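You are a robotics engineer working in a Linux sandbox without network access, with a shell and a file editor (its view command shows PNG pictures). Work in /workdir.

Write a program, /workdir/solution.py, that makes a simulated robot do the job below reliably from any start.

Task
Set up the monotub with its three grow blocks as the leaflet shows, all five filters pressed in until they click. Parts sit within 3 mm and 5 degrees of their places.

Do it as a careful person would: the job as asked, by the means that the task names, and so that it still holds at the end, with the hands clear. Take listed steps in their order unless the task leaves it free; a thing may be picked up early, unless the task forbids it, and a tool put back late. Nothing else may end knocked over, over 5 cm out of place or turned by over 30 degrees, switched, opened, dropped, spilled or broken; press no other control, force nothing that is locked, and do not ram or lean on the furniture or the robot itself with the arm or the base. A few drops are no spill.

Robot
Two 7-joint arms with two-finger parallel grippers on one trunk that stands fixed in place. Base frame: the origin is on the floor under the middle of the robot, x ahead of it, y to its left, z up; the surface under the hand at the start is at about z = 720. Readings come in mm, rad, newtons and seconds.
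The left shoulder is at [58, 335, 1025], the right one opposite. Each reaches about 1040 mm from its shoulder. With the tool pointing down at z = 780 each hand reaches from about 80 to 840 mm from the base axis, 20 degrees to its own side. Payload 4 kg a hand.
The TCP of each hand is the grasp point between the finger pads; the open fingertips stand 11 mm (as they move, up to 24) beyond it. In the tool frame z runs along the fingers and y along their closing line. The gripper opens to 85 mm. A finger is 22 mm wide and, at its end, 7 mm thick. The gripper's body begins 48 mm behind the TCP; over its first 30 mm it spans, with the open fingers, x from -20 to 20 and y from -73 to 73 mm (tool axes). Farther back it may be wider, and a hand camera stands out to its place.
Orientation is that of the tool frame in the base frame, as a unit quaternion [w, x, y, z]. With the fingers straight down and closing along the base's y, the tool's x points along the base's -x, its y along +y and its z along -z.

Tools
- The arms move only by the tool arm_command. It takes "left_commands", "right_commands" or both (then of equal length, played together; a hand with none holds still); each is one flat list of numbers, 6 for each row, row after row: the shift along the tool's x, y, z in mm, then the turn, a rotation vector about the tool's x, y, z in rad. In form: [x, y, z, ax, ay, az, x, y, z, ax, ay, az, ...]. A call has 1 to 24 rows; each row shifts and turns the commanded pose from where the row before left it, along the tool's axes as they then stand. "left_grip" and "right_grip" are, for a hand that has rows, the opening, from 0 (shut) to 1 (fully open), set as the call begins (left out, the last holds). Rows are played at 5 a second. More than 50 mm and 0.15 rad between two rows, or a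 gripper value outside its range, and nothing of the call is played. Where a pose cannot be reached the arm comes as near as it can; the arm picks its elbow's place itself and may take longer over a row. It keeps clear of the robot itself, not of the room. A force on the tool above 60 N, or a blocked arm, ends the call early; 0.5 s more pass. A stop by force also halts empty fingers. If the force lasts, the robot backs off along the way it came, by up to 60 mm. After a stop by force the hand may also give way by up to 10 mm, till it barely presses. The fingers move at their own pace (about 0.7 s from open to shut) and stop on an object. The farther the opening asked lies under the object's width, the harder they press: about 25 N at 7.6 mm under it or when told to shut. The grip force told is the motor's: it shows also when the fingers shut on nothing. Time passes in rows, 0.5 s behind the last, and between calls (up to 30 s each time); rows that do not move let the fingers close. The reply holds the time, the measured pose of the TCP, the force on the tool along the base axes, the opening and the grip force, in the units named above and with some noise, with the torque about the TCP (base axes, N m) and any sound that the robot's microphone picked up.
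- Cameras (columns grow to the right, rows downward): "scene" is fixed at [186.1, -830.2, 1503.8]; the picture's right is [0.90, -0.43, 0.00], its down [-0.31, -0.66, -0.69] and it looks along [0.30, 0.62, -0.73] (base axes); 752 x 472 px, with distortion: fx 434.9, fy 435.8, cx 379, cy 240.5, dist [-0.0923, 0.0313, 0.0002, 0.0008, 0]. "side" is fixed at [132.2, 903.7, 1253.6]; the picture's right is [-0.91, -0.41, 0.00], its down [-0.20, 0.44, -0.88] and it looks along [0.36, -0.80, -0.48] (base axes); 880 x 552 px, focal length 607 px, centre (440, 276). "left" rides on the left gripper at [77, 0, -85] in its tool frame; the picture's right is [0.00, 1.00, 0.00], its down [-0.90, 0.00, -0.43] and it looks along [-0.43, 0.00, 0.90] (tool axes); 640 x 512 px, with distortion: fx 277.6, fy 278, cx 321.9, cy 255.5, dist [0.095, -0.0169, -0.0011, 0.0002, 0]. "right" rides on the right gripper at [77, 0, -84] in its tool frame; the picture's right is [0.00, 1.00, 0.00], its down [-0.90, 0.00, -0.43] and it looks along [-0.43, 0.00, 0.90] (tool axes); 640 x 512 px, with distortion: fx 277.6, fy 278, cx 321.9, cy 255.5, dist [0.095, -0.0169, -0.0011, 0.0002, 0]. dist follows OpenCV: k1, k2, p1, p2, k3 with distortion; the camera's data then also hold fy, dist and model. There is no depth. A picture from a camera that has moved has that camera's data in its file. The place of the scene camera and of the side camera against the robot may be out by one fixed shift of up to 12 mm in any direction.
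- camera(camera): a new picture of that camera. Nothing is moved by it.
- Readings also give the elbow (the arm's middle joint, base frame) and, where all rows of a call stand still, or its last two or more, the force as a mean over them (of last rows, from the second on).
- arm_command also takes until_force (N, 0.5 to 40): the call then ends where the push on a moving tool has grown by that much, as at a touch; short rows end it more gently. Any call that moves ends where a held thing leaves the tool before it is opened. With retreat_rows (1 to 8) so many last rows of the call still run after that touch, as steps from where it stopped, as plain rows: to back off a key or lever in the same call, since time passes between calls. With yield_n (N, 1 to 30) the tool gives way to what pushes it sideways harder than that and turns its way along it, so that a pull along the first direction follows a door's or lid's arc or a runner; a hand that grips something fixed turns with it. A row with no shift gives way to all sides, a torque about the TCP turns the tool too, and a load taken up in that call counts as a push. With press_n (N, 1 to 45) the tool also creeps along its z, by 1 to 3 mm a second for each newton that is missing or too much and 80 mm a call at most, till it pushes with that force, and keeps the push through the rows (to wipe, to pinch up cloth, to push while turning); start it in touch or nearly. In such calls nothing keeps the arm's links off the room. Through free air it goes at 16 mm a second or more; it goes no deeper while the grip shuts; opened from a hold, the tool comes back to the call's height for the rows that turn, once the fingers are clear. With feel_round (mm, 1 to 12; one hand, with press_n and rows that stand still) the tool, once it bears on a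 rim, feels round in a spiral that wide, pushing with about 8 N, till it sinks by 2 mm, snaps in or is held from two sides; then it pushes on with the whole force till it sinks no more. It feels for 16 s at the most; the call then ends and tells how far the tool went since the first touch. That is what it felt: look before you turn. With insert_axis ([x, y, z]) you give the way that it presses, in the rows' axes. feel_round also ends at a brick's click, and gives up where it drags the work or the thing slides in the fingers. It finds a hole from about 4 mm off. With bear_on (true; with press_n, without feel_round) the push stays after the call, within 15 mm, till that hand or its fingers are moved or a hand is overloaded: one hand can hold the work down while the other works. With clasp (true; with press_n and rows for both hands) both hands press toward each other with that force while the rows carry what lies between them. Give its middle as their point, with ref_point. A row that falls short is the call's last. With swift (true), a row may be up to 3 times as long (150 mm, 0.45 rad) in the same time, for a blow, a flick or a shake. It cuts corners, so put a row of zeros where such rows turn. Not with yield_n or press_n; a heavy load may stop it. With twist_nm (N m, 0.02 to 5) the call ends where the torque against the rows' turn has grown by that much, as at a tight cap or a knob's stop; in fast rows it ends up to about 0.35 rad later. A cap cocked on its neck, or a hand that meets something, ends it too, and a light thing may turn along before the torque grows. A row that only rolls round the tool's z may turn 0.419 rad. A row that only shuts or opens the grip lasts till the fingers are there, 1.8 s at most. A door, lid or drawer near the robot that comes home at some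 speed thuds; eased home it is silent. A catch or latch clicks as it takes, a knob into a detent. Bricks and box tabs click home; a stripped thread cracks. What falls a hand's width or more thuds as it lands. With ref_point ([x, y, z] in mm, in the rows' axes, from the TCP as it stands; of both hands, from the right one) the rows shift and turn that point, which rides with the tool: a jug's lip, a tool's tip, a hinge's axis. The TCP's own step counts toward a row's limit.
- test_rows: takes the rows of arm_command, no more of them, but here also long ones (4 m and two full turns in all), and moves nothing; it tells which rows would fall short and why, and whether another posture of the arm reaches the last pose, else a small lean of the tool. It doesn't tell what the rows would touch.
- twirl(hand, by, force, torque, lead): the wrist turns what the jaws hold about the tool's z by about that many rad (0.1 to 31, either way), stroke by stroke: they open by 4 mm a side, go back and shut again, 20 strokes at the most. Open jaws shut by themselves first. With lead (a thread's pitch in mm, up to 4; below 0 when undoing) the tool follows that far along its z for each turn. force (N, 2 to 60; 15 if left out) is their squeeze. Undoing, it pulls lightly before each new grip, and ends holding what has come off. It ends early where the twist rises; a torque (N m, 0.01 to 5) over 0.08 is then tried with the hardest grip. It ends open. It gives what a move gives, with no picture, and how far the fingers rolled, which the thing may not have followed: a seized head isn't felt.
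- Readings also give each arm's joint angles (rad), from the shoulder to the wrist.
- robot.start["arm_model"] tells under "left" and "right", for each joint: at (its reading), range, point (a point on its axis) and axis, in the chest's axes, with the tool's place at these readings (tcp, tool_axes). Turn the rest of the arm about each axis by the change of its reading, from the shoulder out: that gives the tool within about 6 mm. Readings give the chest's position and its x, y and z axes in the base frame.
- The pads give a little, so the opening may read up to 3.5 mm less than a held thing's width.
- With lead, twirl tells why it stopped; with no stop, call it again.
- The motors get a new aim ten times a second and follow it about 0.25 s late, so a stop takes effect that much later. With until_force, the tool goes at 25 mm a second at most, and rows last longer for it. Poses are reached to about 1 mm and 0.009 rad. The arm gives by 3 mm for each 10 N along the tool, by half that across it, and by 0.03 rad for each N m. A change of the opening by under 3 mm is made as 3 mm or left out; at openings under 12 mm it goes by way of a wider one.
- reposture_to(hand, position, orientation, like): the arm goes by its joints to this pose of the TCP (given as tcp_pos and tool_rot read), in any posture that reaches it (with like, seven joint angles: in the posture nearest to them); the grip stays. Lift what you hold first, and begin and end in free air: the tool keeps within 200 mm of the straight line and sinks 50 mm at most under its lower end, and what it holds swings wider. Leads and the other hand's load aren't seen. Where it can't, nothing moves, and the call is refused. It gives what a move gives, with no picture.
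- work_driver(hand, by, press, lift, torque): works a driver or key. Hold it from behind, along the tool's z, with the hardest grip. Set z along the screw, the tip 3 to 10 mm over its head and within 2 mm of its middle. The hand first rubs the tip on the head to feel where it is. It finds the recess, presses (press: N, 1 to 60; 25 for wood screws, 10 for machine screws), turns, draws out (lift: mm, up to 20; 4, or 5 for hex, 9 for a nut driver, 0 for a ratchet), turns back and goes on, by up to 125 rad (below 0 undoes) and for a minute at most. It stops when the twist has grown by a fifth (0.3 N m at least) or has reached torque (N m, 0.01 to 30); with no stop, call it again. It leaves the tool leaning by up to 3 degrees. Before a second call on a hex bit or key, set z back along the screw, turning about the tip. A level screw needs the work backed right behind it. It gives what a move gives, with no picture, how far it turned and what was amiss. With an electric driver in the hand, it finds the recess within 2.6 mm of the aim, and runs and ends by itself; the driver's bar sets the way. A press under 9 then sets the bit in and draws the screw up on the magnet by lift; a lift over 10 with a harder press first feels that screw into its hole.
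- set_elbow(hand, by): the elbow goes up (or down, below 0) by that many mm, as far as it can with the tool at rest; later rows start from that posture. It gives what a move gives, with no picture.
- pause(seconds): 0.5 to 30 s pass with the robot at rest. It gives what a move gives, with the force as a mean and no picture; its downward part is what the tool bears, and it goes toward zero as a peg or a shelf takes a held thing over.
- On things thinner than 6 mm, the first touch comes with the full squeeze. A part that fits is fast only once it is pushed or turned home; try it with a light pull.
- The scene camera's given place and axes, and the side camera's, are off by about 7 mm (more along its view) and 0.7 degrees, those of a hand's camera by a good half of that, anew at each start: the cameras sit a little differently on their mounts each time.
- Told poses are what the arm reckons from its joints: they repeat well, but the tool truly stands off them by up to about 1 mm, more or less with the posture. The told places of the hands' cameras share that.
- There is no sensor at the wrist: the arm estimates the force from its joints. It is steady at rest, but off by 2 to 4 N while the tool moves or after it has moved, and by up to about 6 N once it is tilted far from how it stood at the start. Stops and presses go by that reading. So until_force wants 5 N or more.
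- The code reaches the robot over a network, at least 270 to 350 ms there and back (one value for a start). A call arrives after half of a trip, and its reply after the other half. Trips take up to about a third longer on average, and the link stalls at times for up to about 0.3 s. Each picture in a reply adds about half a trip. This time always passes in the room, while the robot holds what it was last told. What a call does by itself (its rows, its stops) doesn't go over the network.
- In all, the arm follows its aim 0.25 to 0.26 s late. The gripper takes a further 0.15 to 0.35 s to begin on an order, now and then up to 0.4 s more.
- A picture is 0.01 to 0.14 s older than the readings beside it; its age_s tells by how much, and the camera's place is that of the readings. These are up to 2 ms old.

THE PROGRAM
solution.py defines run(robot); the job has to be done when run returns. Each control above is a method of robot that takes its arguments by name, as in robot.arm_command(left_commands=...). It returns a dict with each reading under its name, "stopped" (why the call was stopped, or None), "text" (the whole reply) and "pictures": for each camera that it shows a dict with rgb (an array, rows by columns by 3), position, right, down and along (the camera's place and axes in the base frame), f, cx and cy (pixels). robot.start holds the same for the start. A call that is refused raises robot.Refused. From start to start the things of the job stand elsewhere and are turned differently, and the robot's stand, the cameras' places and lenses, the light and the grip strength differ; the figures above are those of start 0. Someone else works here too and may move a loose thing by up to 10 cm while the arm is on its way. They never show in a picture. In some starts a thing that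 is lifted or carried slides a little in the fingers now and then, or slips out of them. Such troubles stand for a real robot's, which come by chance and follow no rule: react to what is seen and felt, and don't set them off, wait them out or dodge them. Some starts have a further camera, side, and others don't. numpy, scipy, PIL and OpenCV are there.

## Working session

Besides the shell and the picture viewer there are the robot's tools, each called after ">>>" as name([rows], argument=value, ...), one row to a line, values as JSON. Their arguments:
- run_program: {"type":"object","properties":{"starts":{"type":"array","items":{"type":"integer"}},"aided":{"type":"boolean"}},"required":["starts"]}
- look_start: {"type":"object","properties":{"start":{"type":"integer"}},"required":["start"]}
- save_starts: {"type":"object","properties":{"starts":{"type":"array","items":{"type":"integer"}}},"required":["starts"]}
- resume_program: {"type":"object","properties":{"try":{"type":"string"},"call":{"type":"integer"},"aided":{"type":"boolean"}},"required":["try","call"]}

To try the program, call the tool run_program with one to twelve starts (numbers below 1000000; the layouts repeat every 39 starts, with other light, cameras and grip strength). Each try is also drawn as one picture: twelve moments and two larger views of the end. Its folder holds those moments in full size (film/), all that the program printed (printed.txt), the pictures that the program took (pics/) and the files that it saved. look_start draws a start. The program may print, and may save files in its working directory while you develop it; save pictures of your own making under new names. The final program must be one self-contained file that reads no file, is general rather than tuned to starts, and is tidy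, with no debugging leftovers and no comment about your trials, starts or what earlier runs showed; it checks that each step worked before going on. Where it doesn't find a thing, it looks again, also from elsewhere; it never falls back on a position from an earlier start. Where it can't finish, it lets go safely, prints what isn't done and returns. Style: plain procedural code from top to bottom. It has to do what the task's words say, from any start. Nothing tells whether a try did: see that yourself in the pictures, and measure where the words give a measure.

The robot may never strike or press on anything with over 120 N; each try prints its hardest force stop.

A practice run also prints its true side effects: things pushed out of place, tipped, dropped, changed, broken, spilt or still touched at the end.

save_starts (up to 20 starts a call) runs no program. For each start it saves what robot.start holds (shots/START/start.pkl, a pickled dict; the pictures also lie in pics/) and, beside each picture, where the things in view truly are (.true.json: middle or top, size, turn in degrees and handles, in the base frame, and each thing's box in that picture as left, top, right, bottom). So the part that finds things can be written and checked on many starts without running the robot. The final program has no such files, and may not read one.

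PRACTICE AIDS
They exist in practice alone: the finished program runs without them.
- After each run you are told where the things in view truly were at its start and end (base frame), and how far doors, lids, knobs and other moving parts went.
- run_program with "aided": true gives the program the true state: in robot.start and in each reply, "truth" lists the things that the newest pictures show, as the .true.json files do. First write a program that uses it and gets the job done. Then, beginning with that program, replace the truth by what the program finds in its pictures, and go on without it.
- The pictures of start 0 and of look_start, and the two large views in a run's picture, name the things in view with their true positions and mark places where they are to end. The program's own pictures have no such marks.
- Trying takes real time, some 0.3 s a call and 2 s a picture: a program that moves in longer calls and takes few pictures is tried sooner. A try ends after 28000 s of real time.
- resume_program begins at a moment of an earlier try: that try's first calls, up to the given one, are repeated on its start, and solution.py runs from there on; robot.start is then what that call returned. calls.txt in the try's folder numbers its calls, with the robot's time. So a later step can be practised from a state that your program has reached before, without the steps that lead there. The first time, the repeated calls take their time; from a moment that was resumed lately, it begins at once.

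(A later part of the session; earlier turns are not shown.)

```bash
cd /workdir; cat src/e_plan.py
```

```text
# ---------------------------------------------------------------- planning
# Each way of doing a thing has a cost, which is infinite where it cannot be done.
# A grip is a pose of the tool on a part, with the part's width between the pads.

def grips_of(width, tips, spot, yaws, pitches, rolls=(0,)):
    """The grips from above that put the fingertips at a height.

    With rolls the part may be taken askew, to reach farther: it comes straight as the fingers shut.
    """
    grips = []
    for yaw, pitch in product(yaws, pitches):
        tip, back = at(*spot, tips + 11 * abs(np.sin(np.radians(pitch)))), at(z=-fingertip(width))
        takes = [((roll / 5) ** 2, raised(tip, abs(roll) / 7) @ pointing(yaw, pitch, roll) @ back) for roll in rolls]
        grips.append(Record(cost=(pitch / 15) ** 2, width=width, tool=tip @ pointing(yaw, pitch) @ back, takes=takes))
    return grips


def turning_grips(kind):
    """The grips from all sides, for a part that has fallen over."""
    grips = []
    for cost, width, line, depths in HANDLING[kind.name].pinches:
        for yaw, pitch, depth in product((0, 180), range(0, 360, 15), depths):
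            tool = line @ pointing(yaw, pitch) @ at(z=depth - fingertip(width))
            if distances(carry(tool, gripper_skin(width + 8)), kind.solids).min() > 0:
                grips.append(Record(cost=cost + (8 - depth) / 2, width=width, tool=tool, takes=[(0, tool)]))
    return grips


def handling(grips, wider, looser, pinches=()):
    """A part's grips, how much wider than the part the fingers open to take it and to let it go,
    and its pinches: lines along the y axis of a frame, each with a cost, a width and depths."""
    return Record(grips=grips, wider=wider, looser=looser, pinches=pinches)


def pinch(width, x, z):
    return [(0, width, at(x, 0, z), (8, 2, -3))]


HANDLING = {
    GRID.name: handling(grips_of(6, 21.5, (41.4, 0), (90, -90), range(9, 28, 3), range(-24, 25, 4)), 24, 16),
    BLOCK.name: handling(grips_of(55, 36, (0, 0), (90,), range(-10, 31, 5), range(-12, 13, 4)), 15, 6,
                         [(abs(y) / 4, width, at(0, y, 29.75) @ across, (-8,))
                          for y in (-45, 0, 45) for width, across in ((55, rz(90)), (59.5, rx(90)))]),
    LID.name: handling(grips_of(14, 18.5, (0, 0), (90, -90), range(-15, 41, 5)), 26, 20),
    VENT.name: handling(grips_of(37, 10, (13, 0), (180, 0), range(-15, 16, 5)), 15, 13, pinch(37, 5, 18.5)),
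    NOZZLE.name: handling(grips_of(30, 17, (0, 0), (0,), range(-15, 31, 5)), 20, 16, pinch(30, 0, 21)),
    GAUGE.name: handling(grips_of(50, 12.5, (0, 0), (0,), range(-10, 21, 5)), 18, 16, pinch(50, 0, 18.5)),
    FAN.name: handling(grips_of(50, 11, (0, 0), (0,), range(-10, 21, 5)), 18, 16, pinch(50, 0, 12)),
    CAP.name: handling(grips_of(49.5, 7, (0, 0), (0,), range(-10, 21, 5)), 18, 16, pinch(49.5, 0, 11.5))}
TABLETOP = [box(2000, 2000, 0, TABLE + 2)]


def strain(hand, *poses):
    """How awkward the worst of these tool poses is for an arm."""
    worst = 0
    for pose in poses:
        tilt, line = angle_of(-pose[2, 2]), wrist_of(pose) - SHOULDER[hand]
        twist = abs((heading(pose[:3, 0]) - heading(line) + 180) % 360 - 180)
        if tilt > 63 or not NEAREST < norm(line) < FARTHEST or twist > 150:
            return np.inf
        worst = max(worst, (max(norm(line) - 680, 320 - norm(line), 0) / 25) ** 2 + (max(twist - 90, 0) / 30) ** 2
                    + (max(tilt - 30, 0) / 4) ** 2 + max(-SIDE[hand] * pose[1, 3], 0) / 100)
    return worst


def tightness(tool, opening, solids, room=8, least=1):
    """The cost of the gripper coming nearer to the solids than it should."""
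    axis = tool @ np.array([(20, 0, -70, 1), (0, 0, -240, 1)]).T
    solids = solids[(solids @ axis).max(axis=1).min(axis=1, initial=1e3) < 140]
    gap = distances(carry(tool, gripper_skin(round(opening))), solids).min()
    return np.inf if gap < least else (max(room - gap, 0) / 2) ** 2


def arm_points(hand, pose):
    """Points along the forearm and the gripper, with the elbow up."""
    line = wrist_of(pose) - SHOULDER[hand]
    along = min((UPPER_ARM ** 2 - FOREARM ** 2 + line @ line) / (2 * norm(line)), UPPER_ARM)
    upward = unit(UP - unit(line) * unit(line)[2])
    elbow = SHOULDER[hand] + along * unit(line) + np.sqrt(UPPER_ARM ** 2 - along ** 2) * upward
    return np.r_[np.linspace(elbow, wrist_of(pose), 8), np.linspace(wrist_of(pose), pose[:3, 3], 8),
                 carry(pose, [(65, 0, -100)])]


def crowding(hand, pose, other):
    """The cost of an arm coming near the other one, whose tool is at the pose other."""
    gap = norm(arm_points(hand, pose)[:, None] - arm_points(OTHER[hand], other), axis=2).min()
    return np.inf if gap < 125 else (max(220 - gap, 0) / 30) ** 2


def cheapest(ways, further=lambda way: 0):
    """Of ways that have a cost the one that costs least with its further cost added, or None."""
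    best = None
    for way in sorted(ways, key=lambda way: way.cost):
        if way.cost >= (best.cost if best else np.inf):
            break
        way.cost += further(way)
        if way.cost < (best.cost if best else np.inf):
            best = way
    return best


def plan_take(hand, thing, pose, grip):
    """The best way to take a thing at a pose with a grip. The fingers may just brush a loose neighbour."""
    placed = company(KIT.tub)
    firm, loose = np.r_[solids_of(placed), TABLETOP], solids_of(KIT.things, thing, *placed)
    ways = []
    for like, (cost, tool) in product(thing.kind.likenesses, grip.takes):
        cost += strain(hand, pose @ like @ tool, raised(pose @ like @ tool, 30))
        cost += 100 * (pose @ like @ grip.tool)[2, 1] ** 2
        ways += [Record(cost=cost + more, like=like, tool=like @ tool, opening=grip.width + wider)
                 for more, wider in ((0, HANDLING[thing.kind.name].wider), (6, 6)) if grip.width > 20 or not more]
    return cheapest(ways, lambda way: tightness(pose @ way.tool, way.opening, firm)
                    + tightness(pose @ way.tool, way.opening, loose, least=-4))


def plan_brace(hand, vent, pusher):
    """The best way for a hand to pinch a wall of the tub while the other pushes at a vent."""
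    end = rz(heading(vent[:3, 0]))
    line = (inv(end) @ vent)[1, 3]
    spots = [(-143.5, y, 90, 0) for y in (-45, 0, 45)]
    spots += [(x, y, 0, 4) for x in (-100, -50, 0) for y in (-98.5, 98.5)]
    ways = []
    for x, y, yaw, cost in spots:
        for grip in grips_of(3, 114, (x, y), (yaw, yaw + 180), range(-20, 41, 10)):
            tool = KIT.tub.pose @ end @ grip.tool
            ways.append(Record(cost=cost + grip.cost + ((y - line) / 45) ** 2 + strain(hand, tool, raised(tool, 40)),
                               tool=end @ grip.tool))
    solids = solids_of(KIT.things, KIT.tub)
    return cheapest(ways, lambda way: crowding(hand, KIT.tub.pose @ way.tool, pusher)
                    + tightness(KIT.tub.pose @ way.tool, 25, solids))


def parting(pose, tool, opening):
    """Where a tool that has set a block down leaning goes once it is open: so far outward that its
    inner fingertip has pushed the block, which slips inward as it comes upright, back to its pose."""
    local = inv(pose) @ tool
    side = np.sign(local[0, 2])
    tips = carry(local, [(x, y * opening / 2, fingertip(opening)) for x in (-11, 11) for y in (-1, 1)])
    return pose @ at(side * (-27.5 - np.sort(side * tips[:, 0])[1])) @ local


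def plan_put(hand, thing, seats, grip, width):
    """The best way to bring a thing, with the tool at the pose grip on it, to one of some seats."""
    solids = np.r_[solids_of(KIT.things, thing), TABLETOP]
    ways = []
    for seat, like in product(seats, thing.kind.likenesses):
        local = seat.local @ seat.lean @ like
        tool = seat.base.pose @ local @ grip
        opening = width + max(HANDLING[thing.kind.name].looser, 10 * (seat.base is KIT.table))
        ways.append(Record(cost=seat.cost + strain(hand, tool, raised(tool, seat.entry)),
                           seat=seat, local=local, opening=opening))

    def further(way):
        tool = way.seat.base.pose @ way.local @ grip
        if way.seat.by_wall:
            tool = parting(place_of(way.seat), tool, way.opening)
        cost = tightness(tool, way.opening, solids, 6)
        if thing.kind is VENT and way.seat.base is KIT.tub:
            way.brace = plan_brace(OTHER[hand], way.seat.local, tool)
            cost += way.brace.cost if way.brace else np.inf
        return cost
    return cheapest(ways, further)


def plan_move(thing, pose, seats, grips=None):
    """The best way to bring a thing from a pose to one of some seats with one grip."""
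    def further(way):
        way.take = plan_take(way.hand, thing, pose, way.grip)
        way.put = way.take and plan_put(way.hand, thing, seats, way.grip.tool, way.grip.width)
        return way.take.cost + way.put.cost if way.put else np.inf
    return cheapest([Record(cost=grip.cost, hand=hand, grip=grip, thing=thing)
                     for hand, grip in product(HANDS, grips or HANDLING[thing.kind.name].grips)], further)


def seat_of(base, local, entry, cost=0.0, lean=np.eye(4), by_wall=False):
    """A place on a base, which a part comes down to from the height entry, leaning if need be."""
    return Record(base=base, local=local, entry=entry, cost=cost, lean=lean, by_wall=by_wall)


def place_of(seat):
    return seat.base.pose @ seat.local


def block_seats(grid, pocket):
    """A block's seat. Next to the tub's wall the block leans inward, to leave room for the hand."""
    local = inv(grid.pose) @ halfway(KIT.tub.pose @ pocket, grid.pose @ raised(pocket, -4))
    side = np.sign(pocket[0, 3])
    if not side:
        return [seat_of(grid, local, 125)]
    return [seat_of(grid, local, 125, lean / 3, at(1.3 * side) @ about((-24 * side, 0, 4), ry(-lean * side)), True)
            for lean in range(6, 14)]


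def vent_seats(vent):
    """A filter's seat, also with the filter rolled about its stem, which lets the arm lean sideways."""
    return [seat_of(KIT.tub, vent, 40, 2 * abs(roll), about(VENT.middle, rx(roll))) for roll in (0, -20, 20)]


def free_seats(thing, attitude=np.eye(4)):
    """Seats for a thing on the bare table among the other things, those handy for both arms first."""
    solids = solids_of(KIT.things, thing)
    points = carry(attitude, thing.kind.edges[:, 0] - thing.kind.middle)
    lean = at(z=-points[:, 2].min()) @ attitude @ at(*-thing.kind.middle)
    body = np.concatenate([points[::3] * (share, share, 0) + 2 * UP for share in (1, 0.7, 0.4)])
    upright = tilt_of(attitude) < 1
    places = product(range(340, 781, 40), range(-600, 601, 40))
    for x, y in sorted(places, key=lambda place: np.hypot(place[0] - 58, abs(place[1]) + 335)):
        for yaw in range(0, max(thing.kind.period, 1) if upright else 360, 30):
            points = carry(at(x, y, TABLE) @ rz(yaw), body)
            if distances(points, KIT.area).max() < 0 and distances(points, solids).min() > (20 if upright else 35):
                yield seat_of(KIT.table, at(x, y) @ rz(yaw), 15, np.hypot(x - 58, abs(y) + 335) / 50, lean)


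def plan_relay(thing, seats):
    """A way to a free seat from which the thing can be brought on, or None."""
    ways = []
    for seat in islice(free_seats(thing), 150):
        way = plan_move(thing, thing.pose, [seat])
        onward = way and plan_move(thing, place_of(seat), seats)
        if onward:
            way.cost += onward.cost
            ways.append(way)
        if len(ways) == 5:
            break
    return cheapest(ways)


def plan_turn(thing):
    """A way to set a fallen thing down upright, or so far over that it tips upright; failing that,
    on its side or at least in a handier place."""
    grips = [grip for grip in turning_grips(thing.kind)
             if any(plan_take(hand, thing, thing.pose, grip) for hand in HANDS)]
    leans = (0, 33, -33, 90, -90, 125, -125) if thing.kind is BLOCK else (0, 75, -75, 90, -90)
    for attitude in [ry(lean) for lean in leans] + [rx(90), rx(-90), ry(180)]:
        way = grips and plan_move(thing, thing.pose, list(islice(free_seats(thing, attitude), 100)), grips)
        if way:
            return way
    return None


def plan_step(things, seats):
    """The best way to bring one of some things to a seat, or else a step nearer to it."""
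    ways = [plan_move(thing, thing.pose, seats) for thing in things]
    way = cheapest(filter(None, ways), lambda way: apart(way.thing.pose, place_of(way.put.seat))[0] / 30)
    for thing in things:
        way = way or (tilt_of(thing.pose) < 45 and plan_relay(thing, seats)) or plan_turn(thing)
    return way


def cells_of(points):
    return np.int32(np.clip(points[:, :2] / 10 + (0, 100), 0, 199))


def terrain(floor, *but):
    """The heights of what stands on the table, widened by a margin, in cells of 10 mm.

    Behind the kit, where the leaflet leans, they rise as well.
    """
    behind = KIT.area[0, KIT.area[0, :, 0] > 0.3]
    beyond = (np.mgrid[0:2000:10, -1000:1000:10].transpose(1, 2, 0) @ behind[:, :2].T + behind[:, 3]).max(axis=2)
    heights = np.float32(TABLE + np.clip(1.4 * (beyond - 40), floor, 270))
    for thing in KIT.things:
        if not any(thing is other for other in but):
            points = carry(thing.pose, thing.kind.edges[:, 0])
            outline = cv2.convexHull(cells_of(points)[:, ::-1].copy())
            heights = np.maximum(heights, cv2.fillConvexPoly(0 * heights, outline, points[:, 2].max()))
    return cv2.dilate(heights, np.ones((7, 7)))


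def headroom(heights, points):
    """How far the points stand above the terrain, less a margin."""
    return (points[:, 2] - heights[tuple(cells_of(points).T)]).min() - 22


def posts_for(hand, target, place, heights):
    """The ways for a hand to have its camera at or above a place, with a target well in view."""
    posts = []
    for yaw, pitch in product(range(0, 360, 30), range(-30, 46, 15)):
        tool = viewpoint(place, yaw, pitch)
        tool = raised(tool, max(-headroom(heights, carry(tool, gripper_skin(OPEN)[::7])), 0))
        x, y, z = unit(carry(inv(tool @ MOUNT), target))
        if z > 0.85 and y < 0.1:
            posts.append(Record(cost=strain(hand, tool) + (x / 0.2) ** 2 + (y / 0.2 + 0.5) ** 2, hand=hand, tool=tool))
    return posts
```

```bash
cd /workdir; cat src/f_act.py
```

```text
# ---------------------------------------------------------------- getting about

PARKED = {hand: at(380, 500 * SIDE[hand], 1020) @ pointing(180) for hand in HANDS}


def follow(hand):
    """Lets what a hand holds go along with it, and checks that it is still held."""
    thing = BOT.held[hand]
    if thing:
        thing.pose = BOT.tool[hand] @ inv(thing.grip)
        if width_of(hand) < thing.width - 4 or 'left the tool' in str(BOT.reply['stopped']):
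            BOT.held[hand] = None
            lose(thing)
            expect(False, f'the {thing.kind.name} slipped out of the fingers')


def go(hand, *poses, **options):
    ended = move({hand: poses}, **options)
    follow(hand)
    return ended


def creep(hand, *poses, step=5.0, force=8):
    """Moves slowly and stops at a touch. Tells whether the hand got to the last pose."""
    go(hand, *poses, step=step, until_force=force)
    return apart(BOT.tool[hand], poses[-1])[0] < 3


def close_in(hand, pose):
    """Corrects the place of a hand that is nearly at a pose till it is there."""
    for _ in range(4):
        distance, angle = apart(BOT.tool[hand], pose)
        if distance < 0.7 and angle < 0.4:
            return
        go(hand, pose, step=3)


def travel(hand, pose, opening=None):
    """Goes to a pose over whatever is in between. A load is carried slowly and no higher than it has to be."""
    thing, points = BOT.held[hand], gripper_skin(round(max(width_of(hand), opening or 0)))[::3]
    if thing:
        points = np.r_[points, carry(inv(thing.grip), thing.kind.edges[:, 0])]
    step, way = 25 if thing else 40, []
    if max(apart(BOT.tool[hand], pose)) > 12:
        heights = terrain(0 if thing and all(map(known, KIT.things)) else 130, thing)
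        path = path_through(hand, [pose], step)
        places = np.array([some[:3, 3] for some in path])
        needs = places[:, 2] - [headroom(heights, carry(some, points)) for some in path]
        needs[[0, -1]] = np.maximum(needs, places[:, 2])[[0, -1]]
        levels = (needs - 1.3 * norm(places[:, None, :2] - places[:, :2], axis=2)).max(axis=1)
        way = [raised(some, level - some[2, 3]) for some, level in zip(path, levels)]
    expect(go(hand, *way, pose, step=1.25 * step - 1, opening=opening), 'the way was blocked')


def park(hand):
    if apart(BOT.tool[hand], PARKED[hand])[0] > 20:
        travel(hand, PARKED[hand], OPEN)


def rise(hand, height):
    """Draws a hand out along its fingers and then straight up to a height."""
    clear = shifted(BOT.tool[hand], 45 * way_out(BOT.tool[hand]))
    go(hand, clear, step=15)
    go(hand, raised(clear, max(height - clear[2, 3], 0)))


# ---------------------------------------------------------------- looking over the table

def tour():
    """Pictures of the whole table from above, each time from other places."""
    shift = np.array([(0, 0, 0), (-70, 60, -30), (50, -40, 20)][KIT.tours % 3])
    KIT.tours += 1
    views = []
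    for hand in HANDS:
        if BOT.tool[hand][2, 3] < 980:
            park(hand)
    for place, pitch in (((560, 480, 1150), 5), ((720, 270, 1150), 30)):
        move({hand: [viewpoint((place + shift) * (1, SIDE[hand], 1), 180, pitch)] for hand in HANDS}, opening=OPEN)
        views += [look(hand) for hand in HANDS]
    for hand in HANDS:
        post = viewpoint(((560, 90, 1170) + shift) * (1, SIDE[hand], 1), 90 * SIDE[hand], 20)
        move({hand: [post], OTHER[hand]: [PARKED[OTHER[hand]]]})
        views.append(look(hand))
    return views


def views_round(place, radius):
    """Close pictures, from four sides, of something at a place."""
    views, distance, heights = [], 70 + 0.85 * radius, terrain(130)
    for side in spokes(4, 0.5):
        eye = place + distance * np.r_[side, 1.5]
        post = cheapest([post for hand in HANDS for post in posts_for(hand, place, eye, heights)],
                        lambda post: 5 * (views != [] and post.hand != views[-1].hand))
        if post:
            park(OTHER[post.hand])
            travel(post.hand, post.tool, OPEN)
            views.append(look(post.hand))
    return views


def examine(thing, overview):
    """Finds a thing that may have fallen, wherever and however it lies."""
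    for place in sightings(thing, overview):
        views = views_round(place, thing.kind.radius)
        result = len(views) > 1 and fit_fallen(thing, views, place)
        if result and result.share > thing.kind.sure - 0.12:
            settle(thing, result.pose)
            if tilt_of(thing.pose) < 5 and thing.pose[2, 3] < TABLE + 3:
                thing.pose = at(*thing.pose[:2, 3], TABLE) @ rz(heading(thing.pose[:3, 0]))
            thing.examined = True
            note('EXAMINED', thing.kind.name, show(thing.pose), round(result.share, 2))  #D
            return


def find_all(views, things):
    """Finds things again, or anew where they stand upright. Loose ones that are not found are lost."""
    for thing in things:
        if not (known(thing) and locate(thing, views)):
            result = search(thing, views, *WHOLE_TABLE)
            if result:
                settle(thing, result.pose)
            elif not thing.placed:
                lose(thing)


def survey(*doubtful):
    """Looks for everything on the table again, closely for the doubtful things and those not found."""
    loose = [thing for thing in KIT.things if not thing.placed]
    views = tour()
    for thing in doubtful:
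        lose(thing)
    find_all(views, [KIT.top] + list(filter(known, loose)))
    for thing in loose:
        if not known(thing):
            examine(thing, views)


def first_survey():
    """Calibrates the hand cameras on the fingers and the things, and finds the things."""
    views = [view_of(hand, BOT.robot.start['pictures'][hand]) for hand in HANDS] + tour()
    for view in views[2:4]:
        find_pads(view)
    calibrate(views, [], (3, 2, 2, 1.5))
    for some in (KIT.things[:3], KIT.things[3:]):
        find_all(views, some)
        calibrate(views, list(filter(known, KIT.things)), (4, 3, 2, 2, 1.5))
    for _ in range(2):
        if not all(map(known, KIT.things)):
            more = tour()
            find_all(more, [thing for thing in KIT.things if not known(thing)])
            views += more
    expect(known(KIT.tub), 'the tub cannot be found')
    found = list(filter(known, KIT.things))
    feet = np.concatenate([carry(thing.pose, thing.kind.edges[:, 0])[:, :2] for thing in found])
    KIT.area = np.insert(ConvexHull(feet).equations, 2, 0, axis=1)[None]
    patterns = [speckles(thing.pose, views, solids_of(found, thing)) for thing in found if thing.kind is BLOCK]
    KIT.speckles = [pattern for pattern in patterns if pattern is not None]
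    note('survey', [(t.kind.name, show(t.pose)) for t in KIT.things], [show(inv(MOUNT) @ BOT.mount[h]) for h in HANDS])  #D


def stays(thing, view):
    """Finds a thing again, from higher up if need be. Tells whether it still is where it was."""
    hand, before = view.hand, thing.pose
    sure = locate(thing, [view]) > thing.kind.sure
    if not sure:
        rise(hand, 1080)
        least = 0 if thing.placed or thing.examined else thing.kind.sure
        expect(locate(thing, [look(hand)]) > least, f'the {thing.kind.name} is not as it was')
    distance, angle = apart(before, thing.pose)
    if distance > 8 or (angle > 6 and thing.kind.period):
        return False
    if not sure:
        go(hand, shifted(view.tool, 45 * way_out(view.tool)))
        creep(hand, view.tool)
    return True


def watch(hand):
    """A picture of the tub's rim, best from a corner, past the big part that the other hand holds over it."""
    posts, heights, target = [], terrain(130), carry(KIT.tub.pose, (0, 0, 60))
    for side in spokes(24):
        for post in posts_for(hand, target, carry(KIT.tub.pose, (*300 * side, 290)), heights):
            post.cost += 12 * (side[0] ** 2 - side[1] ** 2) ** 2
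            posts.append(post)
    post = cheapest(posts, lambda post: crowding(hand, post.tool, BOT.tool[OTHER[hand]]))
    expect(post, 'there is no place to watch the tub from')
    travel(hand, post.tool, OPEN)
    return look(hand)


# ---------------------------------------------------------------- taking and putting

def take(way):
    """Takes a thing as planned, looking at it on the way down. Tells False if it has been moved."""
    hand, thing, grip = way.hand, way.thing, way.grip
    outward = way_out(thing.pose @ way.take.like @ grip.tool)
    note('take', thing.kind.name, hand, tool_angles(hand, thing.pose @ way.take.tool).round(), round(way.cost, 1), way.take.opening)  #D
    park(OTHER[hand])
    travel(hand, shifted(thing.pose @ way.take.tool, 110 * outward), OPEN)
    if not stays(thing, look(hand)):
        return False
    go(hand, shifted(thing.pose @ way.take.tool, 45 * outward), opening=way.take.opening, rest=3)
    if not stays(thing, look(hand)):
        return False
    arrived = creep(hand, thing.pose @ way.take.tool)
    if not stays(thing, look(hand)):
        rise(hand, 0)
        return False
    expect(arrived, f'something is in the way at the {thing.kind.name}')
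    excess = set_grip(hand, grip.width - 12) - grip.width
    note('width', width_of(hand))  #D
    expect(-3.6 < excess < (12 if thing.kind is GRID else 3), f'the fingers missed the {thing.kind.name}')
    in_wall = thing.kind is VENT and any(apart(KIT.tub.pose @ vent, thing.pose)[0] < 25 for vent in VENTS)
    outward = thing.pose[:3, 0] if in_wall else UP
    thing.grip, thing.width, BOT.held[hand] = grip.tool, grip.width, thing
    go(hand, shifted(BOT.tool[hand], 40 * outward), step=8)
    expect(find_in_hand(thing, look(hand)), f'the {thing.kind.name} cannot be made out in the fingers')
    return True


def let_go(hand, way):
    """Opens a hand and draws it up, clear of what it held."""
    BOT.held[hand] = None
    set_grip(hand, way.opening)
    if way.seat.by_wall:
        target = parting(place_of(way.seat), BOT.tool[hand], way.opening)
        go(hand, halfway(BOT.tool[hand], target), step=2)
        go(hand, target, step=1)
    go(hand, shifted(BOT.tool[hand], 40 * way_out(BOT.tool[hand])), step=10)


def set_aside(hand, seats):
    """Sets the held thing down on the table, feeling for it. Tells whether its pose is sure."""
    thing = BOT.held[hand]
    way = plan_put(hand, thing, seats, thing.grip, thing.width)
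    expect(way, f'there is no room to set the {thing.kind.name} down')
    goal = KIT.table.pose @ way.local
    note('aside', show(goal), tool_angles(hand, goal @ thing.grip).round(), round(way.cost, 1))  #D
    travel(hand, raised(goal, 35) @ thing.grip)
    seen = find_in_hand(thing, look(hand))
    arrived = creep(hand, goal @ thing.grip, step=3)
    let_go(hand, way)
    thing.pose = goal
    return seen and arrived and tilt_of(way.seat.lean) < 1


def aim(hand, seats, offset):
    """Brings the held thing to an offset from the best of its seats, and looks at both. Returns the way."""
    thing = BOT.held[hand]
    big = thing.kind.radius > 100
    for _ in range(4):
        way = plan_put(hand, thing, seats, thing.grip, thing.width)
        expect(way, f'the {thing.kind.name} cannot be put in its place as it is held')
        held = place_of(way.seat) @ offset @ inv(way.seat.local) @ way.local
        travel(hand, raised(held, way.seat.entry + 20) @ thing.grip)
        view, tub, grip = look(hand), KIT.tub.pose, thing.grip
        still = stays(KIT.top, watch(OTHER[hand]) if big else view)
        expect(find_in_hand(thing, view), f'the {thing.kind.name} cannot be made out in the fingers')
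        follow(hand)
        if still and apart(grip, thing.grip)[1] < 5:
            if big and apart(tub, KIT.tub.pose)[0] < 2.5:
                settle(KIT.tub, halfway(tub, KIT.tub.pose))
            note('put', thing.kind.name, tool_angles(hand, way.seat.base.pose @ way.local @ thing.grip).round(), round(way.cost, 1))  #D
            return way
        park(OTHER[hand])
    raise Setback('things do not keep still')


def lower(hand, goal, entry):
    """Lowers the held thing from the height entry to a pose. Tells whether it got there."""
    thing = BOT.held[hand]
    if entry > 50:
        go(hand, raised(goal, entry) @ thing.grip, step=10)
        if not creep(hand, raised(goal, 20) @ thing.grip):
            return False
        find_in_hand(thing, look(hand))
        entry = 16
    go(hand, raised(goal, entry) @ thing.grip, step=10)
    close_in(hand, raised(goal, entry) @ thing.grip)
    if creep(hand, raised(goal, 2.5) @ thing.grip, step=3) and not BOT.reply['stopped']:
        close_in(hand, raised(goal, 2.5) @ thing.grip)
        creep(hand, goal @ thing.grip, step=1)
    note('lowered', show(inv(goal) @ thing.pose), force_on(hand))  #D
    return thing.pose[2, 3] - goal[2, 3] < 3.5


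def press(shifts):
    """Pushes on in small steps till there is a click, then eases off. Tells whether it clicked."""
    hand = list(shifts)[0]
    before, steps = force_on(hand), 0

    def push():
        return (before - force_on(hand)) @ unit(shifts[hand])
    while 'snap' not in BOT.heard and steps < 18 and push() < 34:
        nudge(shifts)
        steps += 1
    note('pressed', steps, BOT.heard, [force_on(h) for h in shifts])  #D
    while push() > 2 and steps > 0:
        back = min(max(int(push() / 5), 1), steps)
        nudge({name: -back * shift for name, shift in shifts.items()})
        steps -= back
    follow(hand)
    return 'snap' in BOT.heard


def put_in(hand, seats):
    """Lowers the held thing into one of its seats; the fan filter is pressed home."""
    thing = BOT.held[hand]
    for _ in range(3):
        way = aim(hand, seats, at())
        goal, BOT.heard = way.seat.base.pose @ way.local, ''
        if thing.kind is CAP:
            done = thing.clicked = lower(hand, raised(goal, 2.5), way.seat.entry) and press({hand: -1.2 * UP})
        else:
            done = lower(hand, goal, way.seat.entry)
        if done:
            let_go(hand, way)
            thing.pose = place_of(way.seat)
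            return
        go(hand, raised(goal, way.seat.entry) @ thing.grip, step=12)
    expect(False, f'the {thing.kind.name} does not go into its place')


def brace(hand, grip):
    """Pinches a wall of the tub. Tells False if the tub has been moved."""
    travel(hand, raised(KIT.tub.pose @ grip, 60), 30)
    if not stays(KIT.tub, look(hand)):
        return False
    expect(creep(hand, raised(KIT.tub.pose @ grip, 35), KIT.tub.pose @ grip), 'something is in the way at the wall')
    expect(0.8 < set_grip(hand, 0) < 6, 'the fingers missed the wall')
    return True


def unbrace(hand):
    set_grip(hand, width_of(hand) + 18)
    rise(hand, 0)
    park(hand)


def enter_vent(hand, goal):
    """Brings the held filter's stem into a vent and presses it home. Tells whether it clicked."""
    thing, outward = BOT.held[hand], goal[:3, 0]
    before, nearly, home = (shifted(goal, gap * outward) @ thing.grip for gap in (40, 20, 1))
    go(hand, raised(before, 60), step=20)
    expect(creep(hand, before, nearly), 'something is in the way at the vent')
    go(hand, nearly)
    BOT.heard = ''
    creep(hand, home, step=1.5)
    note('entered', show(inv(goal) @ thing.pose), force_on(hand))  #D
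    if (thing.pose - goal)[:3, 3] @ outward > 5:
        send({hand: []}, 4, press_n=10, feel_round=4, insert_axis=(-outward @ BOT.tool[hand][:3, :3]).tolist())
        follow(hand)
        note('felt', show(inv(goal) @ thing.pose), force_on(hand), BOT.reply['text'][:300])  #D
    if (thing.pose - goal)[:3, 3] @ outward < 5 and press({hand: -1.2 * outward, OTHER[hand]: 1.2 * outward}):
        return True
    creep(hand, shifted(BOT.tool[hand], 35 * outward), step=3, force=20)
    return (thing.pose - goal)[:3, 3] @ outward < 12


def push_in(hand, seats):
    """Pushes the held filter into a vent till it clicks, while the other hand holds the tub."""
    thing, helper = BOT.held[hand], OTHER[hand]
    for _ in range(3):
        way = aim(hand, seats, at(55) if thing.grip[0, 0] < 0 else at(10, 0, 45))
        if not brace(helper, way.brace.tool):
            park(helper)
            continue
        view = look(hand)
        expect(locate(KIT.tub, [view]) and find_in_hand(thing, view), 'the filter or its vent cannot be seen')
        goal = KIT.tub.pose @ way.local
        thing.clicked = enter_vent(hand, goal)
        if thing.clicked:
            BOT.held[hand], thing.pose = None, goal
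            set_grip(hand, way.opening)
            go(hand, shifted(BOT.tool[hand], 12 * goal[:3, 0]), step=12)
        go(hand, raised(shifted(goal, 40 * goal[:3, 0]), 30) @ thing.grip, step=12)
        unbrace(helper)
        if thing.clicked:
            return
    expect(False, 'the vent filter does not click')


def look_at_seat(hand, thing):
    """Measures a thing that has been let go in its seat, and what it sits on."""
    go(hand, raised(BOT.tool[hand], 125 if thing.kind.radius > 50 else 25), opening=OPEN)
    view, before = look(hand), KIT.top.pose
    if thing.kind is not LID:
        expect(locate(KIT.top, [view]), 'the tub is not where it was')
    pose = KIT.top.pose @ inv(before) @ thing.pose
    result = fit_thing(thing, pose, [view], PERCHED)
    note('SITS', thing.kind.name, show(inv(pose) @ result.pose), round(result.share, 2), result.count)  #D
    expect(result.share > thing.kind.sure - 0.1, f'the {thing.kind.name} is not where it was put')
    if thing.kind is not VENT and abs(result.pose - pose)[2, 3] < 4.5 and tilt_of(result.pose) < 4:
        result = fit_thing(thing, pose, [view])
        note('LEVEL', thing.kind.name, show(inv(pose) @ result.pose), round(result.share, 2), result.count)  #D
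    thing.pose = result.pose


def seated(thing, seat):
    """Whether a thing is in a seat. A filter must have clicked, and then sits fast."""
    kind, error = thing.kind, inv(place_of(seat)) @ likest(thing.kind, thing.pose, place_of(seat))
    shift = carry(error, kind.middle) - kind.middle
    if kind is VENT or kind is CAP:
        return thing.clicked and norm(shift) < 6
    askew = apart(error, at())[1] if kind.period else tilt_of(error)
    return norm(shift[:2]) < {GRID.name: 2.2, BLOCK.name: 2.8}.get(kind.name, 4) and abs(shift[2]) < 3 and askew < 3.5


# ---------------------------------------------------------------- the job

def free_hands():
    """Takes the empty hands out of the way, and sets down what the others hold."""
    for hand in HANDS:
        if not BOT.held[hand] and apart(BOT.tool[hand], PARKED[hand])[0] > 20:
            set_grip(hand, width_of(hand) + 16)
            rise(hand, 1000)
            park(hand)
    for hand in HANDS:
        if BOT.held[hand]:
            thing = BOT.held[hand]
            lying = [attitude for attitude in (at(), ry(90), ry(-90), rx(90), rx(-90), ry(180))
                     if max((attitude @ like @ inv(thing.pose))[2, 2] for like in thing.kind.likenesses) > 0.6]
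            set_aside(hand, [seat for attitude in lying for seat in islice(free_seats(thing, attitude), 300)])


def install(kind, seats):
    """Brings a part of a kind into one of its seats, trying again where something goes wrong."""
    things = [thing for thing in KIT.things if thing.kind is kind and not thing.placed]
    doubtful = None
    for _ in range(12):
        try:
            if doubtful is not None:
                free_hands()
                survey(*doubtful)
            doubtful = []
            if not any(seated(thing, seat) for thing, seat in product(things, seats)):
                way = plan_step(list(filter(known, things)), seats)
                expect(way, f'no {kind.name} is found that can be brought to its place')
                doubtful = [way.thing]
                if not take(way):
                    doubtful = None
                elif way.put.seat.base is KIT.table:
                    doubtful = None if set_aside(way.hand, [way.put.seat]) else doubtful
                else:
                    (push_in if kind is VENT else put_in)(way.hand, seats)
                    look_at_seat(way.hand, way.thing)
                    doubtful = None
            for thing, seat in product(things, seats):
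                if seated(thing, seat):
                    thing.pose, thing.placed = likest(kind, thing.pose, place_of(seat)), True
                    return thing
        except Setback as setback:
            print(f'Looking again, as {setback}.')
    raise Setback(f'the {kind.name} could not be put in its place')


def assemble():
    """The steps of the leaflet. The first block nudges the grid, so it goes where the grid is off toward."""
    grid = install(GRID, [seat_of(KIT.tub, at(z=4), 135)])
    side = 1 if (inv(KIT.tub.pose) @ grid.pose)[0, 3] > 0 else -1
    for x in (82.5 * side, -82.5 * side, 0):
        install(BLOCK, block_seats(grid, at(x, 0, 12)))
    for vent in sorted(VENTS, key=lambda vent: -(KIT.tub.pose @ vent)[0, 3]):
        install(VENT, vent_seats(vent))
    KIT.top = install(LID, [seat_of(KIT.tub, at(z=120) @ rz(yaw), 18) for yaw in (0, 180)])
    install(NOZZLE, [seat_of(KIT.top, at(*NOZZLE_HOLE, 5), 22)])
    install(GAUGE, [seat_of(KIT.top, at(*GAUGE_HOLE, 6), 22)])
    fan = install(FAN, [seat_of(KIT.top, at(*FAN_HOLE, 14), 18)])
    install(CAP, [seat_of(fan, at(z=18), 16)])


def begin(robot):
    BOT.robot, BOT.tool, BOT.heard = robot, {}, ''
    BOT.gain = {hand: np.ones(3) for hand in HANDS}
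    BOT.mount = {hand: MOUNT for hand in HANDS}
    BOT.held = {hand: None for hand in HANDS}
    keep(robot.start)
    KIT.things = [Record(kind=kind, pose=at(550, 0, -2000), placed=kind is TUB, clicked=False, examined=False)
                  for kind in PARTS]
    KIT.tub = KIT.top = KIT.things[0]
    KIT.table = Record(pose=at(z=TABLE))
    KIT.area, KIT.tours = np.array([[(1, 0, 0, -900)]]), 0


def run(robot):
    begin(robot)
    for step in (lambda: (first_survey(), assemble()), free_hands):
        try:
            step()
        except Setback as setback:
            print(f'Stopping, as {setback}.')
    undone = [thing.kind.name for thing in KIT.things if not thing.placed]
    print('Not in place: ' + ', '.join(undone) + '.' if undone else 'The monotub is set up.')
```

```bash
cd /workdir; cat build.sh devlog.py; cat tmp/judge.py; cat tmp/tr.py; cat off.py; ls runs | tail -20; ls runs/017_start15
```

```text
#!/bin/bash
cd /workdir
if [ "$1" = final ]; then cat src/*.py | grep -v '#D$' > solution.py; else cat src/*.py $1 devlog.py > solution.py; fi
python3 -m py_compile solution.py && wc -l solution.py


# ---- development logging (not part of the final program) ----
_run = run
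import warnings; warnings.filterwarnings('ignore', message='Gimbal')
_LOG = []
_OUT = []
def show(T):
    return '(%.1f %.1f %.1f | %.1f %.1f %.1f)' % (*T[:3, 3], *Rotation.from_matrix(T[:3, :3]).as_euler('xyz', degrees=True))
def note(*a):
    if not _OUT: _OUT.append(open('log.txt', 'w', buffering=1))
    print(len(_LOG) - 1, 't%.0f' % BOT.reply['t'], *[str(x).replace('np.float64', '') for x in a], file=_OUT[0])
def run(robot):
    import pickle, traceback, time
    log = _LOG
    del log[:]
    def strip(r):
        d = {k: v for k, v in r.items() if k != 'pictures'}
        d['pictures'] = {c: {a: b for a, b in p.items() if a != 'rgb'} for c, p in r.get('pictures', {}).items()}
        if hasattr(KIT, 'things'):
            d['state'] = ([(t.kind.name, t.pose.copy(), t.placed) for t in KIT.things], dict(BOT.mount))
        return d
    class W:
        Refused = robot.Refused
        start = robot.start
        def __getattr__(self, name):
            f = getattr(robot, name)
            def g(**kw):
                try:
                    r = f(**kw)
                except robot.Refused as e:
                    log.append((name, kw, {'refused': str(e), 'pictures': {}}))
                    raise
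                log.append((name, kw, strip(r)))
                if r.get('truth'): globals()['TRUTH'] = r['truth']
                if r.get('heard') and r['heard'] != 'snap': note('HEARD', r['heard'])
                return r
            return g
    log.append(('start', {}, strip(robot.start)))
    globals()['TRUTH'] = robot.start.get('truth')
    try:
        _run(W())
    except Exception:
        print(traceback.format_exc()[-200:]); note(traceback.format_exc())
    finally:
        print('cpu', round(time.process_time(), 1), 'calls', len(log) - 1)
        pickle.dump(log, open('log.pkl', 'wb'))
"""final errors from the last truth of each part in an aided run, and a digest of the log"""
import sys,re,glob,pickle,numpy as np
for d in sorted(sum([glob.glob(a) for a in sys.argv[1:]],[]),key=lambda d:int(d.split('start')[-1])):
    L=open(d+'/log.txt').read().split('\n')
    takes=sum(' take ' in l for l in L); 
    ev=[l.split()[0]+':'+' '.join(l.split()[2:])[:60] for l in L if re.search('SETBACK|felt|Traceback|Error',l)]
    st=[l.split()[0]+':'+l.split('): ')[-1][:25] for l in L if ' stopped ' in l and 'left the tool' not in l]
    print(d[5:],'takes',takes,'rises',sum(' search ' in l and int(l.split()[0])>12 for l in L),'stops',len(st),ev)
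import sys,pickle,numpy as np
d,a,b,name=sys.argv[1],int(sys.argv[2]),int(sys.argv[3]),sys.argv[4]
log=pickle.load(open('runs/'+d+'/log.pkl','rb'))
for n in range(a,b+1):
    nm,kw,r=log[n]
    h='left' if 'left_commands' in kw else 'right'
    print(n,nm[:3],r.get('t'),h[0],r.get(h+'_tcp_pos'),r.get(h+'_contact_force'),r.get(h+'_grip_width'),'|',[(t['centre'],t['yaw'],t['tilt']) for t in r.get('truth') or [] if t['name']==name][:int(sys.argv[5]) if len(sys.argv)>5 else 3])
"""offline helpers"""
import sys, os, glob, pickle, json, time
import numpy as np, cv2
src=''.join(open(f).read() for f in sorted(glob.glob('/workdir/src/*.py')))
exec(compile(src,'src','exec'))
np.set_printoptions(precision=2,suppress=True,linewidth=220)
def note(*a): print(*a)
def reset(start):
    BOT.tool={}; BOT.heard=''; BOT.gain={h:np.ones(3) for h in HANDS}; BOT.mount={h:MOUNT.copy() for h in HANDS}; keep(start)
def load(d,only=None):
    log=pickle.load(open(d+'/log.pkl','rb')); reset(log[0][2])
    files={c:sorted(glob.glob(f'{d}/pics/*_{c}.png')) for c in HANDS}; idx={c:0 for c in HANDS}; out=[]; truth={}
    for n,(name,kw,r) in enumerate(log):
        if 'left_tcp_pos' in r: keep(r)
        for c,p in r['pictures'].items():
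            if c not in HANDS or idx[c]>=len(files[c]): continue
            f=files[c][idx[c]]; idx[c]+=1
            if only is not None and n not in only: continue
            p=dict(p,rgb=cv2.imread(f)[:,:,::-1]); v=view_of(c,p); v.file=f; v.call=n; v.truth=r.get('truth'); v.reply=BOT.reply; out.append(v)
    return out,log
NAMES={'monotub':TUB,'drain grid':GRID,'grow block':BLOCK,'monotub lid':LID,'vent filter':VENT,'mist nozzle':NOZZLE,'humidity gauge':GAUGE,'air fan':FAN,'fan filter':CAP}
def layout(s):
    T={}
    for f in glob.glob(f'/workdir/shots/{s%39}/pics/*.true.json'):
        for t in json.load(open(f))['things']:
            if t['name'] in NAMES: T[(t['name'],tuple(t['centre']))]=t
    return list(T.values())
def tile(ims,out,cols):
    H=max(i.shape[0] for i in ims);W=max(i.shape[1] for i in ims)
    ims=[cv2.copyMakeBorder(i,0,H-i.shape[0],0,W-i.shape[1],0) for i in ims]
    while len(ims)%cols: ims.append(ims[0]*0)
    cv2.imwrite(out,np.vstack([np.hstack(ims[i:i+cols]) for i in range(0,len(ims),cols)]))
def draw(v,things,z=1.,crop=None,size=None,pads=False,others=None):
    sets=[seen_edges(v,t.kind,t.pose,solids_of(others or things,t)) for t in things]+([moved_edges(v.tool,PAD_STRIPS)] if pads else [])
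    E=np.concatenate(sets); im=np.clip(v.image[:,:,::-1]*1.15,0,255).astype(np.uint8); lo=np.zeros(2); hi=np.array([640,512.])
    if len(E):
        uv=project(v,E[:,0]); o,w,_=compare(v,E,1.5)
        if crop: lo=np.maximum(uv.min(0)-crop,0); hi=np.minimum(uv.max(0)+crop,hi); z=size/max(hi-lo)
    im=cv2.warpAffine(im,np.array([[z,0,-lo[0]*z],[0,z,-lo[1]*z]]),tuple(((hi-lo)*z).astype(int)),flags=cv2.INTER_CUBIC)
    if len(E):
        for q,ww in zip(uv,w): cv2.circle(im,tuple(np.round((q-lo)*z*8).astype(int)),9,(0,255,0) if ww>0.2 else (0,0,255),-1,cv2.LINE_AA,3)
    return im
def show(T): return f'{T[:3,3].round(1)} {Rotation.from_matrix(T[:3,:3]).as_euler("ZYX",degrees=True).round(1)}'
def truth_pose(t):
    k=NAMES[t['name']]; c=t['centre']
    return at(c[0],c[1],t['foot_top_z'][0])@rz(t['yaw'])
def match(kind,pose,T):
    c=[t for t in T if NAMES[t['name']] is kind]
    t=min(c,key=lambda t:norm(np.array(t['centre'][:2])-pose[:2,3])); P=truth_pose(t)
    per=kind.period or 1e-6
    return pose[:3,3]-P[:3,3],(heading(pose[:3,0])-t['yaw']+per/2)%per-per/2
KINDS={k.name:k for k in NAMES.values()}
def state(log,n):
    while 'state' not in log[n][2]: n-=1
    th,m=log[n][2]['state']; BOT.mount=dict(m)
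    KIT.things=[Record(kind=KINDS[k],pose=p.copy(),placed=pl) for k,p,pl in th]; KIT.tub=KIT.top=KIT.things[0]
    if KIT.things[1].placed: KIT.top=KIT.things[1]
    return KIT.things
def overlay(d,calls,out='tmp/a.png',cols=2,z=1.2):
    views,log=load(d,set(calls)); ims=[]
    for v in views:
        th=state(log,min(v.call+1,len(log)-1)); ims.append(draw(v,[t for t in th if t.pose[2,3]>0],z))
    tile(ims,out,cols)
def tail(d,pat='',skip='search|survey'):
    import re
    for l in open(d+'/log.txt'):
        if re.search(pat,l) and not re.search(skip,l): print(l.rstrip()[:170])
015_start5
015_start6
015_start7
015_start8
015_start9
016_start0
016_start4
016_start7
017_start14
017_start15
017_start16
017_start17
017_start18
017_start19
017_start20
017_start21
017_start22
017_start23
017_start24
017_start25
calls.txt
film
film.png
log.pkl
log.txt
pics
printed.txt
solution.py
```

```bash
cd /workdir; grep -n "" runs/017_start15/log.txt | cut -c1-260 | awk '/take mist/{f=1} f' | head -90
```

```text
162:309 t627 take mist nozzle right [-285.   -0.   -0.] 17.9 50
163:312 t638 locate mist nozzle (0.2 -0.8 0.0 | 0.0 0.0 0.3) 0.88 84
164:314 t640 locate mist nozzle (0.2 -0.0 0.0 | -0.0 -0.0 -0.8) 0.87 89
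165:316 t644 locate mist nozzle (-0.1 -0.3 -0.0 | -0.0 0.0 -2.5) 0.74 88
166:317 t647 width 29.6
167:319 t649 in hand mist nozzle (-0.5 -0.0 1.2 | 0.1 1.0 -0.0) 0.79 89
168:322 t657 locate lid (-0.4 0.8 -0.0 | -0.0 0.0 -0.0) 0.9 239
169:322 t657 trim right -0.17 0.91 239
170:322 t657 in hand mist nozzle (-0.9 -0.1 1.0 | -0.2 0.6 -0.0) 0.81 90
171:322 t657 put mist nozzle [-222.   -2.   -0.] 0.2
172:328 t665 lowered (-30.8 30.7 44.1 | -1.4 -0.2 -5.5) [2.2 1.9 0.6]
173:331 t668 locate lid (0.2 -0.3 0.0 | -0.0 0.0 -0.0) 0.91 239
174:331 t668 trim right 0.5 0.96 237
175:331 t668 in hand mist nozzle (-0.1 -0.0 0.3 | -0.0 0.1 -0.1) 0.82 90
176:331 t668 put mist nozzle [-222.   -2.   -0.] 0.2
177:337 t677 lowered (-29.0 17.3 44.2 | -2.9 -1.1 -4.8) [1.  0.4 1.1]
178:340 t679 locate lid (-0.3 -0.0 -0.0 | -0.0 -0.0 0.1) 0.92 227
179:340 t679 trim right -0.16 0.92 227
180:340 t679 in hand mist nozzle (0.4 -0.0 -0.5 | 0.1 -0.3 -0.0) 0.84 90
181:340 t679 put mist nozzle [-222.   -1.    0.] 0.2
182:346 t692 lowered (-34.9 -4.1 43.1 | -5.2 -2.4 -6.3) [0.7 0.8 1.4]
183:347 t693 SETBACK the mist nozzle does not go into its place
184:347 t693 aside (340.0 120.0 720.0 | 0.0 0.0 -30.0) [-30.  -1.   0.] 11.9
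185:350 t697 in hand mist nozzle (-1.3 -0.7 -7.7 | -2.2 1.5 0.1) 0.63 90
186:352 t701 stopped stopped in row 5 (right hand): the force on the tool changed by as much as was asked; the  {'right': ('(471.1 -3.8 884.7 | -174.4 1.3 -18.4)', array([-0.7,  1. ,  2.4]))}
187:365 t725 locate lid (-1.3 0.6 -0.0 | 0.0 -0.0 -0.2) 0.92 555
188:365 t725 locate humidity gauge (-0.5 -0.3 -0.0 | 0.0 -0.0 0.4) 0.81 96
189:365 t725 locate fan (-0.2 -0.2 0.0 | 0.0 0.0 0.4) 0.78 300
190:365 t725 locate fan filter (-0.3 -0.1 0.0 | -0.0 0.0 0.2) 0.82 180
191:365 t725 sightings [(0.5, array([470.,   0., 874.])), (0.22, array([468.,  20., 841.])), (0.19, array([464.,  40., 808.])), (0.17, array([470., -22., 841.])), (0.12, array([460.,  62., 775.])), (0.1, array([458.,  86., 742.]))] [[470.0, 0.0, 874.0], [460.0
192:373 t744 tumble (471.0 -1.2 854.0 | 0.0 0.0 79.9) 0.81 0.69
193:373 t744 tumble (459.7 -19.0 856.4 | -0.8 85.7 80.5) 0.19 0.45
194:373 t744 tumble (470.9 -1.1 893.1 | -178.0 0.3 78.0) 0.41 0.68
195:373 t744 tumble (459.0 -18.9 856.5 | 2.8 -86.3 -103.3) 0.21 0.45
196:373 t744 tumble (481.3 -4.9 873.9 | 85.9 -0.1 -106.7) 0.24 0.47
197:373 t744 tumble (476.2 9.6 879.7 | -92.3 -0.2 151.0) 0.13 0.46
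198:373 t744 tumble (466.9 0.3 852.4 | 3.5 -8.2 134.6) 0.37 0.74
199:373 t744 tumble (472.8 -1.2 892.6 | 173.1 9.4 -30.6) 0.36 0.75
200:373 t744 tumble (472.7 -2.1 892.9 | -170.1 -1.7 75.9) 0.45 0.74
201:373 t744 tumble (474.5 -3.5 892.3 | 177.3 -19.2 166.9) 0.27 0.73
202:373 t744 tumble (455.7 -7.3 853.7 | 34.3 -5.9 123.6) 0.29 0.73
203:373 t744 tumble (475.4 -1.1 890.5 | -159.0 6.5 72.8) 0.32 0.72
204:373 t744 EXAMINED mist nozzle (471.0 -1.2 854.0 | -0.0 0.0 4.9) 0.81
205:373 t744 take mist nozzle left [230.  -0.   0.] 1.8 50
206:376 t758 locate mist nozzle (-0.2 -0.1 -0.0 | 0.0 0.0 -0.8) 0.85 84
207:378 t760 locate mist nozzle (0.0 0.3 0.0 | 0.0 0.0 -0.1) 0.9 88
208:380 t764 locate mist nozzle (0.1 0.1 0.0 | 0.0 0.0 -1.7) 0.83 89
209:381 t766 width 29.3
210:383 t768 in hand mist nozzle (-0.7 0.1 0.3 | 0.2 1.1 0.0) 0.82 89
211:385 t775 locate lid (-0.3 0.2 -0.0 | -0.0 -0.0 0.0) 0.9 199
212:385 t775 trim left -0.25 0.92 199
213:385 t775 in hand mist nozzle (-0.4 0.0 0.4 | 0.1 0.2 0.0) 0.83 89
214:385 t775 put mist nozzle [63. -1.  0.] 0.0
215:391 t785 lowered (-0.4 0.1 -0.6 | -0.1 0.3 -0.1) [ 0.  -0.5  1.5]
216:395 t790 locate lid (0.1 -0.3 0.0 | 0.0 0.0 -0.0) 0.89 165
217:395 t790 trim left 0.33 0.89 165
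218:395 t790 SITS mist nozzle (0.3 -0.2 -0.4 | -0.1 0.0 -0.3) 0.93 79
219:395 t790 LEVEL mist nozzle (0.6 -0.2 0.0 | 0.0 0.0 -0.5) 0.93 79
220:395 t790 take humidity gauge right [-300.   -0.    0.] 21.2 68
221:398 t800 locate humidity gauge (0.5 -0.2 -0.0 | -0.0 0.0 0.0) 0.95 84
222:400 t802 locate humidity gauge (0.5 -0.2 -0.0 | -0.0 0.0 -0.6) 0.93 86
223:402 t806 locate humidity gauge (-0.2 0.1 -0.0 | -0.0 0.0 0.0) 0.89 94
224:403 t808 width 50.2
225:405 t811 in hand humidity gauge (0.7 0.2 0.1 | 0.6 0.7 -0.0) 0.81 95
226:408 t819 locate lid (0.4 0.2 0.0 | -0.0 0.0 0.2) 0.86 215
227:408 t819 trim right 0.12 0.87 215
228:408 t819 in hand humidity gauge (0.0 0.1 0.0 | 0.3 0.0 -0.0) 0.82 95
229:408 t819 put humidity gauge [-72.  -1.   1.] 0.1
230:414 t827 lowered (38.2 -24.4 44.7 | 0.4 1.2 -15.3) [0.6 0.7 0.7]
231:417 t830 locate lid (-0.2 -0.0 -0.0 | 0.0 -0.0 -0.0) 0.88 207
232:417 t830 trim right -0.32 0.88 207
233:417 t830 in hand humidity gauge (-0.0 0.0 -0.1 | -0.0 -0.0 0.0) 0.8 95
234:417 t830 put humidity gauge [-72.  -1.   1.] 0.1
235:423 t838 lowered (35.0 -9.4 45.2 | 1.0 2.6 -11.5) [1.3 0.5 0.9]
236:426 t840 locate lid (0.1 -0.3 0.0 | -0.0 0.0 -0.0) 0.92 190
237:426 t840 trim right 0.07 0.91 190
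238:426 t840 in hand humidity gauge (0.0 -0.0 0.0 | -0.1 -0.0 -0.0) 0.82 95
239:426 t840 put humidity gauge [-72.  -1.   1.] 0.1
240:432 t849 lowered (31.4 -4.5 44.8 | 2.1 3.6 -8.3) [0.4 1.  0.1]
241:433 t850 SETBACK the humidity gauge does not go into its place
242:433 t850 aside (380.0 160.0 720.0 | 0.0 0.0 -75.0) [-75.  -1.   1.] 13.4
243:435 t852 in hand humidity gauge (0.0 0.0 -0.1 | 0.1 0.0 0.0) 0.79 95
244:453 t884 locate lid (-0.6 0.2 0.0 | 0.0 -0.0 -0.0) 0.8 678
245:453 t884 locate fan (0.2 0.3 0.0 | 0.0 -0.0 -0.2) 0.78 219
246:453 t884 locate fan filter (0.6 0.2 0.0 | 0.0 0.0 0.7) 0.58 92
247:453 t884 search fan filter ('(347.7 -378.0 720.0 | 0.0 0.0 -0.6)', (0.59), (1.2), 93)
248:453 t884 sightings [(0.43, array([516., -14., 865.])), (0.05, array([502.,  -6., 799.])), (0.03, array([508., -14., 832.])), (0.02, array([482.,  -8., 733.])), (-0.01, array([494.,  -6., 766.])), (-0.02, array([ 398., -202.,  766.]))] [[516.0, -14.0, 865.0
249:461 t904 tumble (517.4 -14.7 859.2 | 0.9 0.2 155.5) 0.91 0.85
250:461 t904 tumble (508.9 -29.7 876.9 | 168.0 88.9 -130.2) 0.34 0.8
251:461 t904 tumble (519.2 -13.9 893.6 | -176.3 6.1 37.7) 0.58 0.8
```

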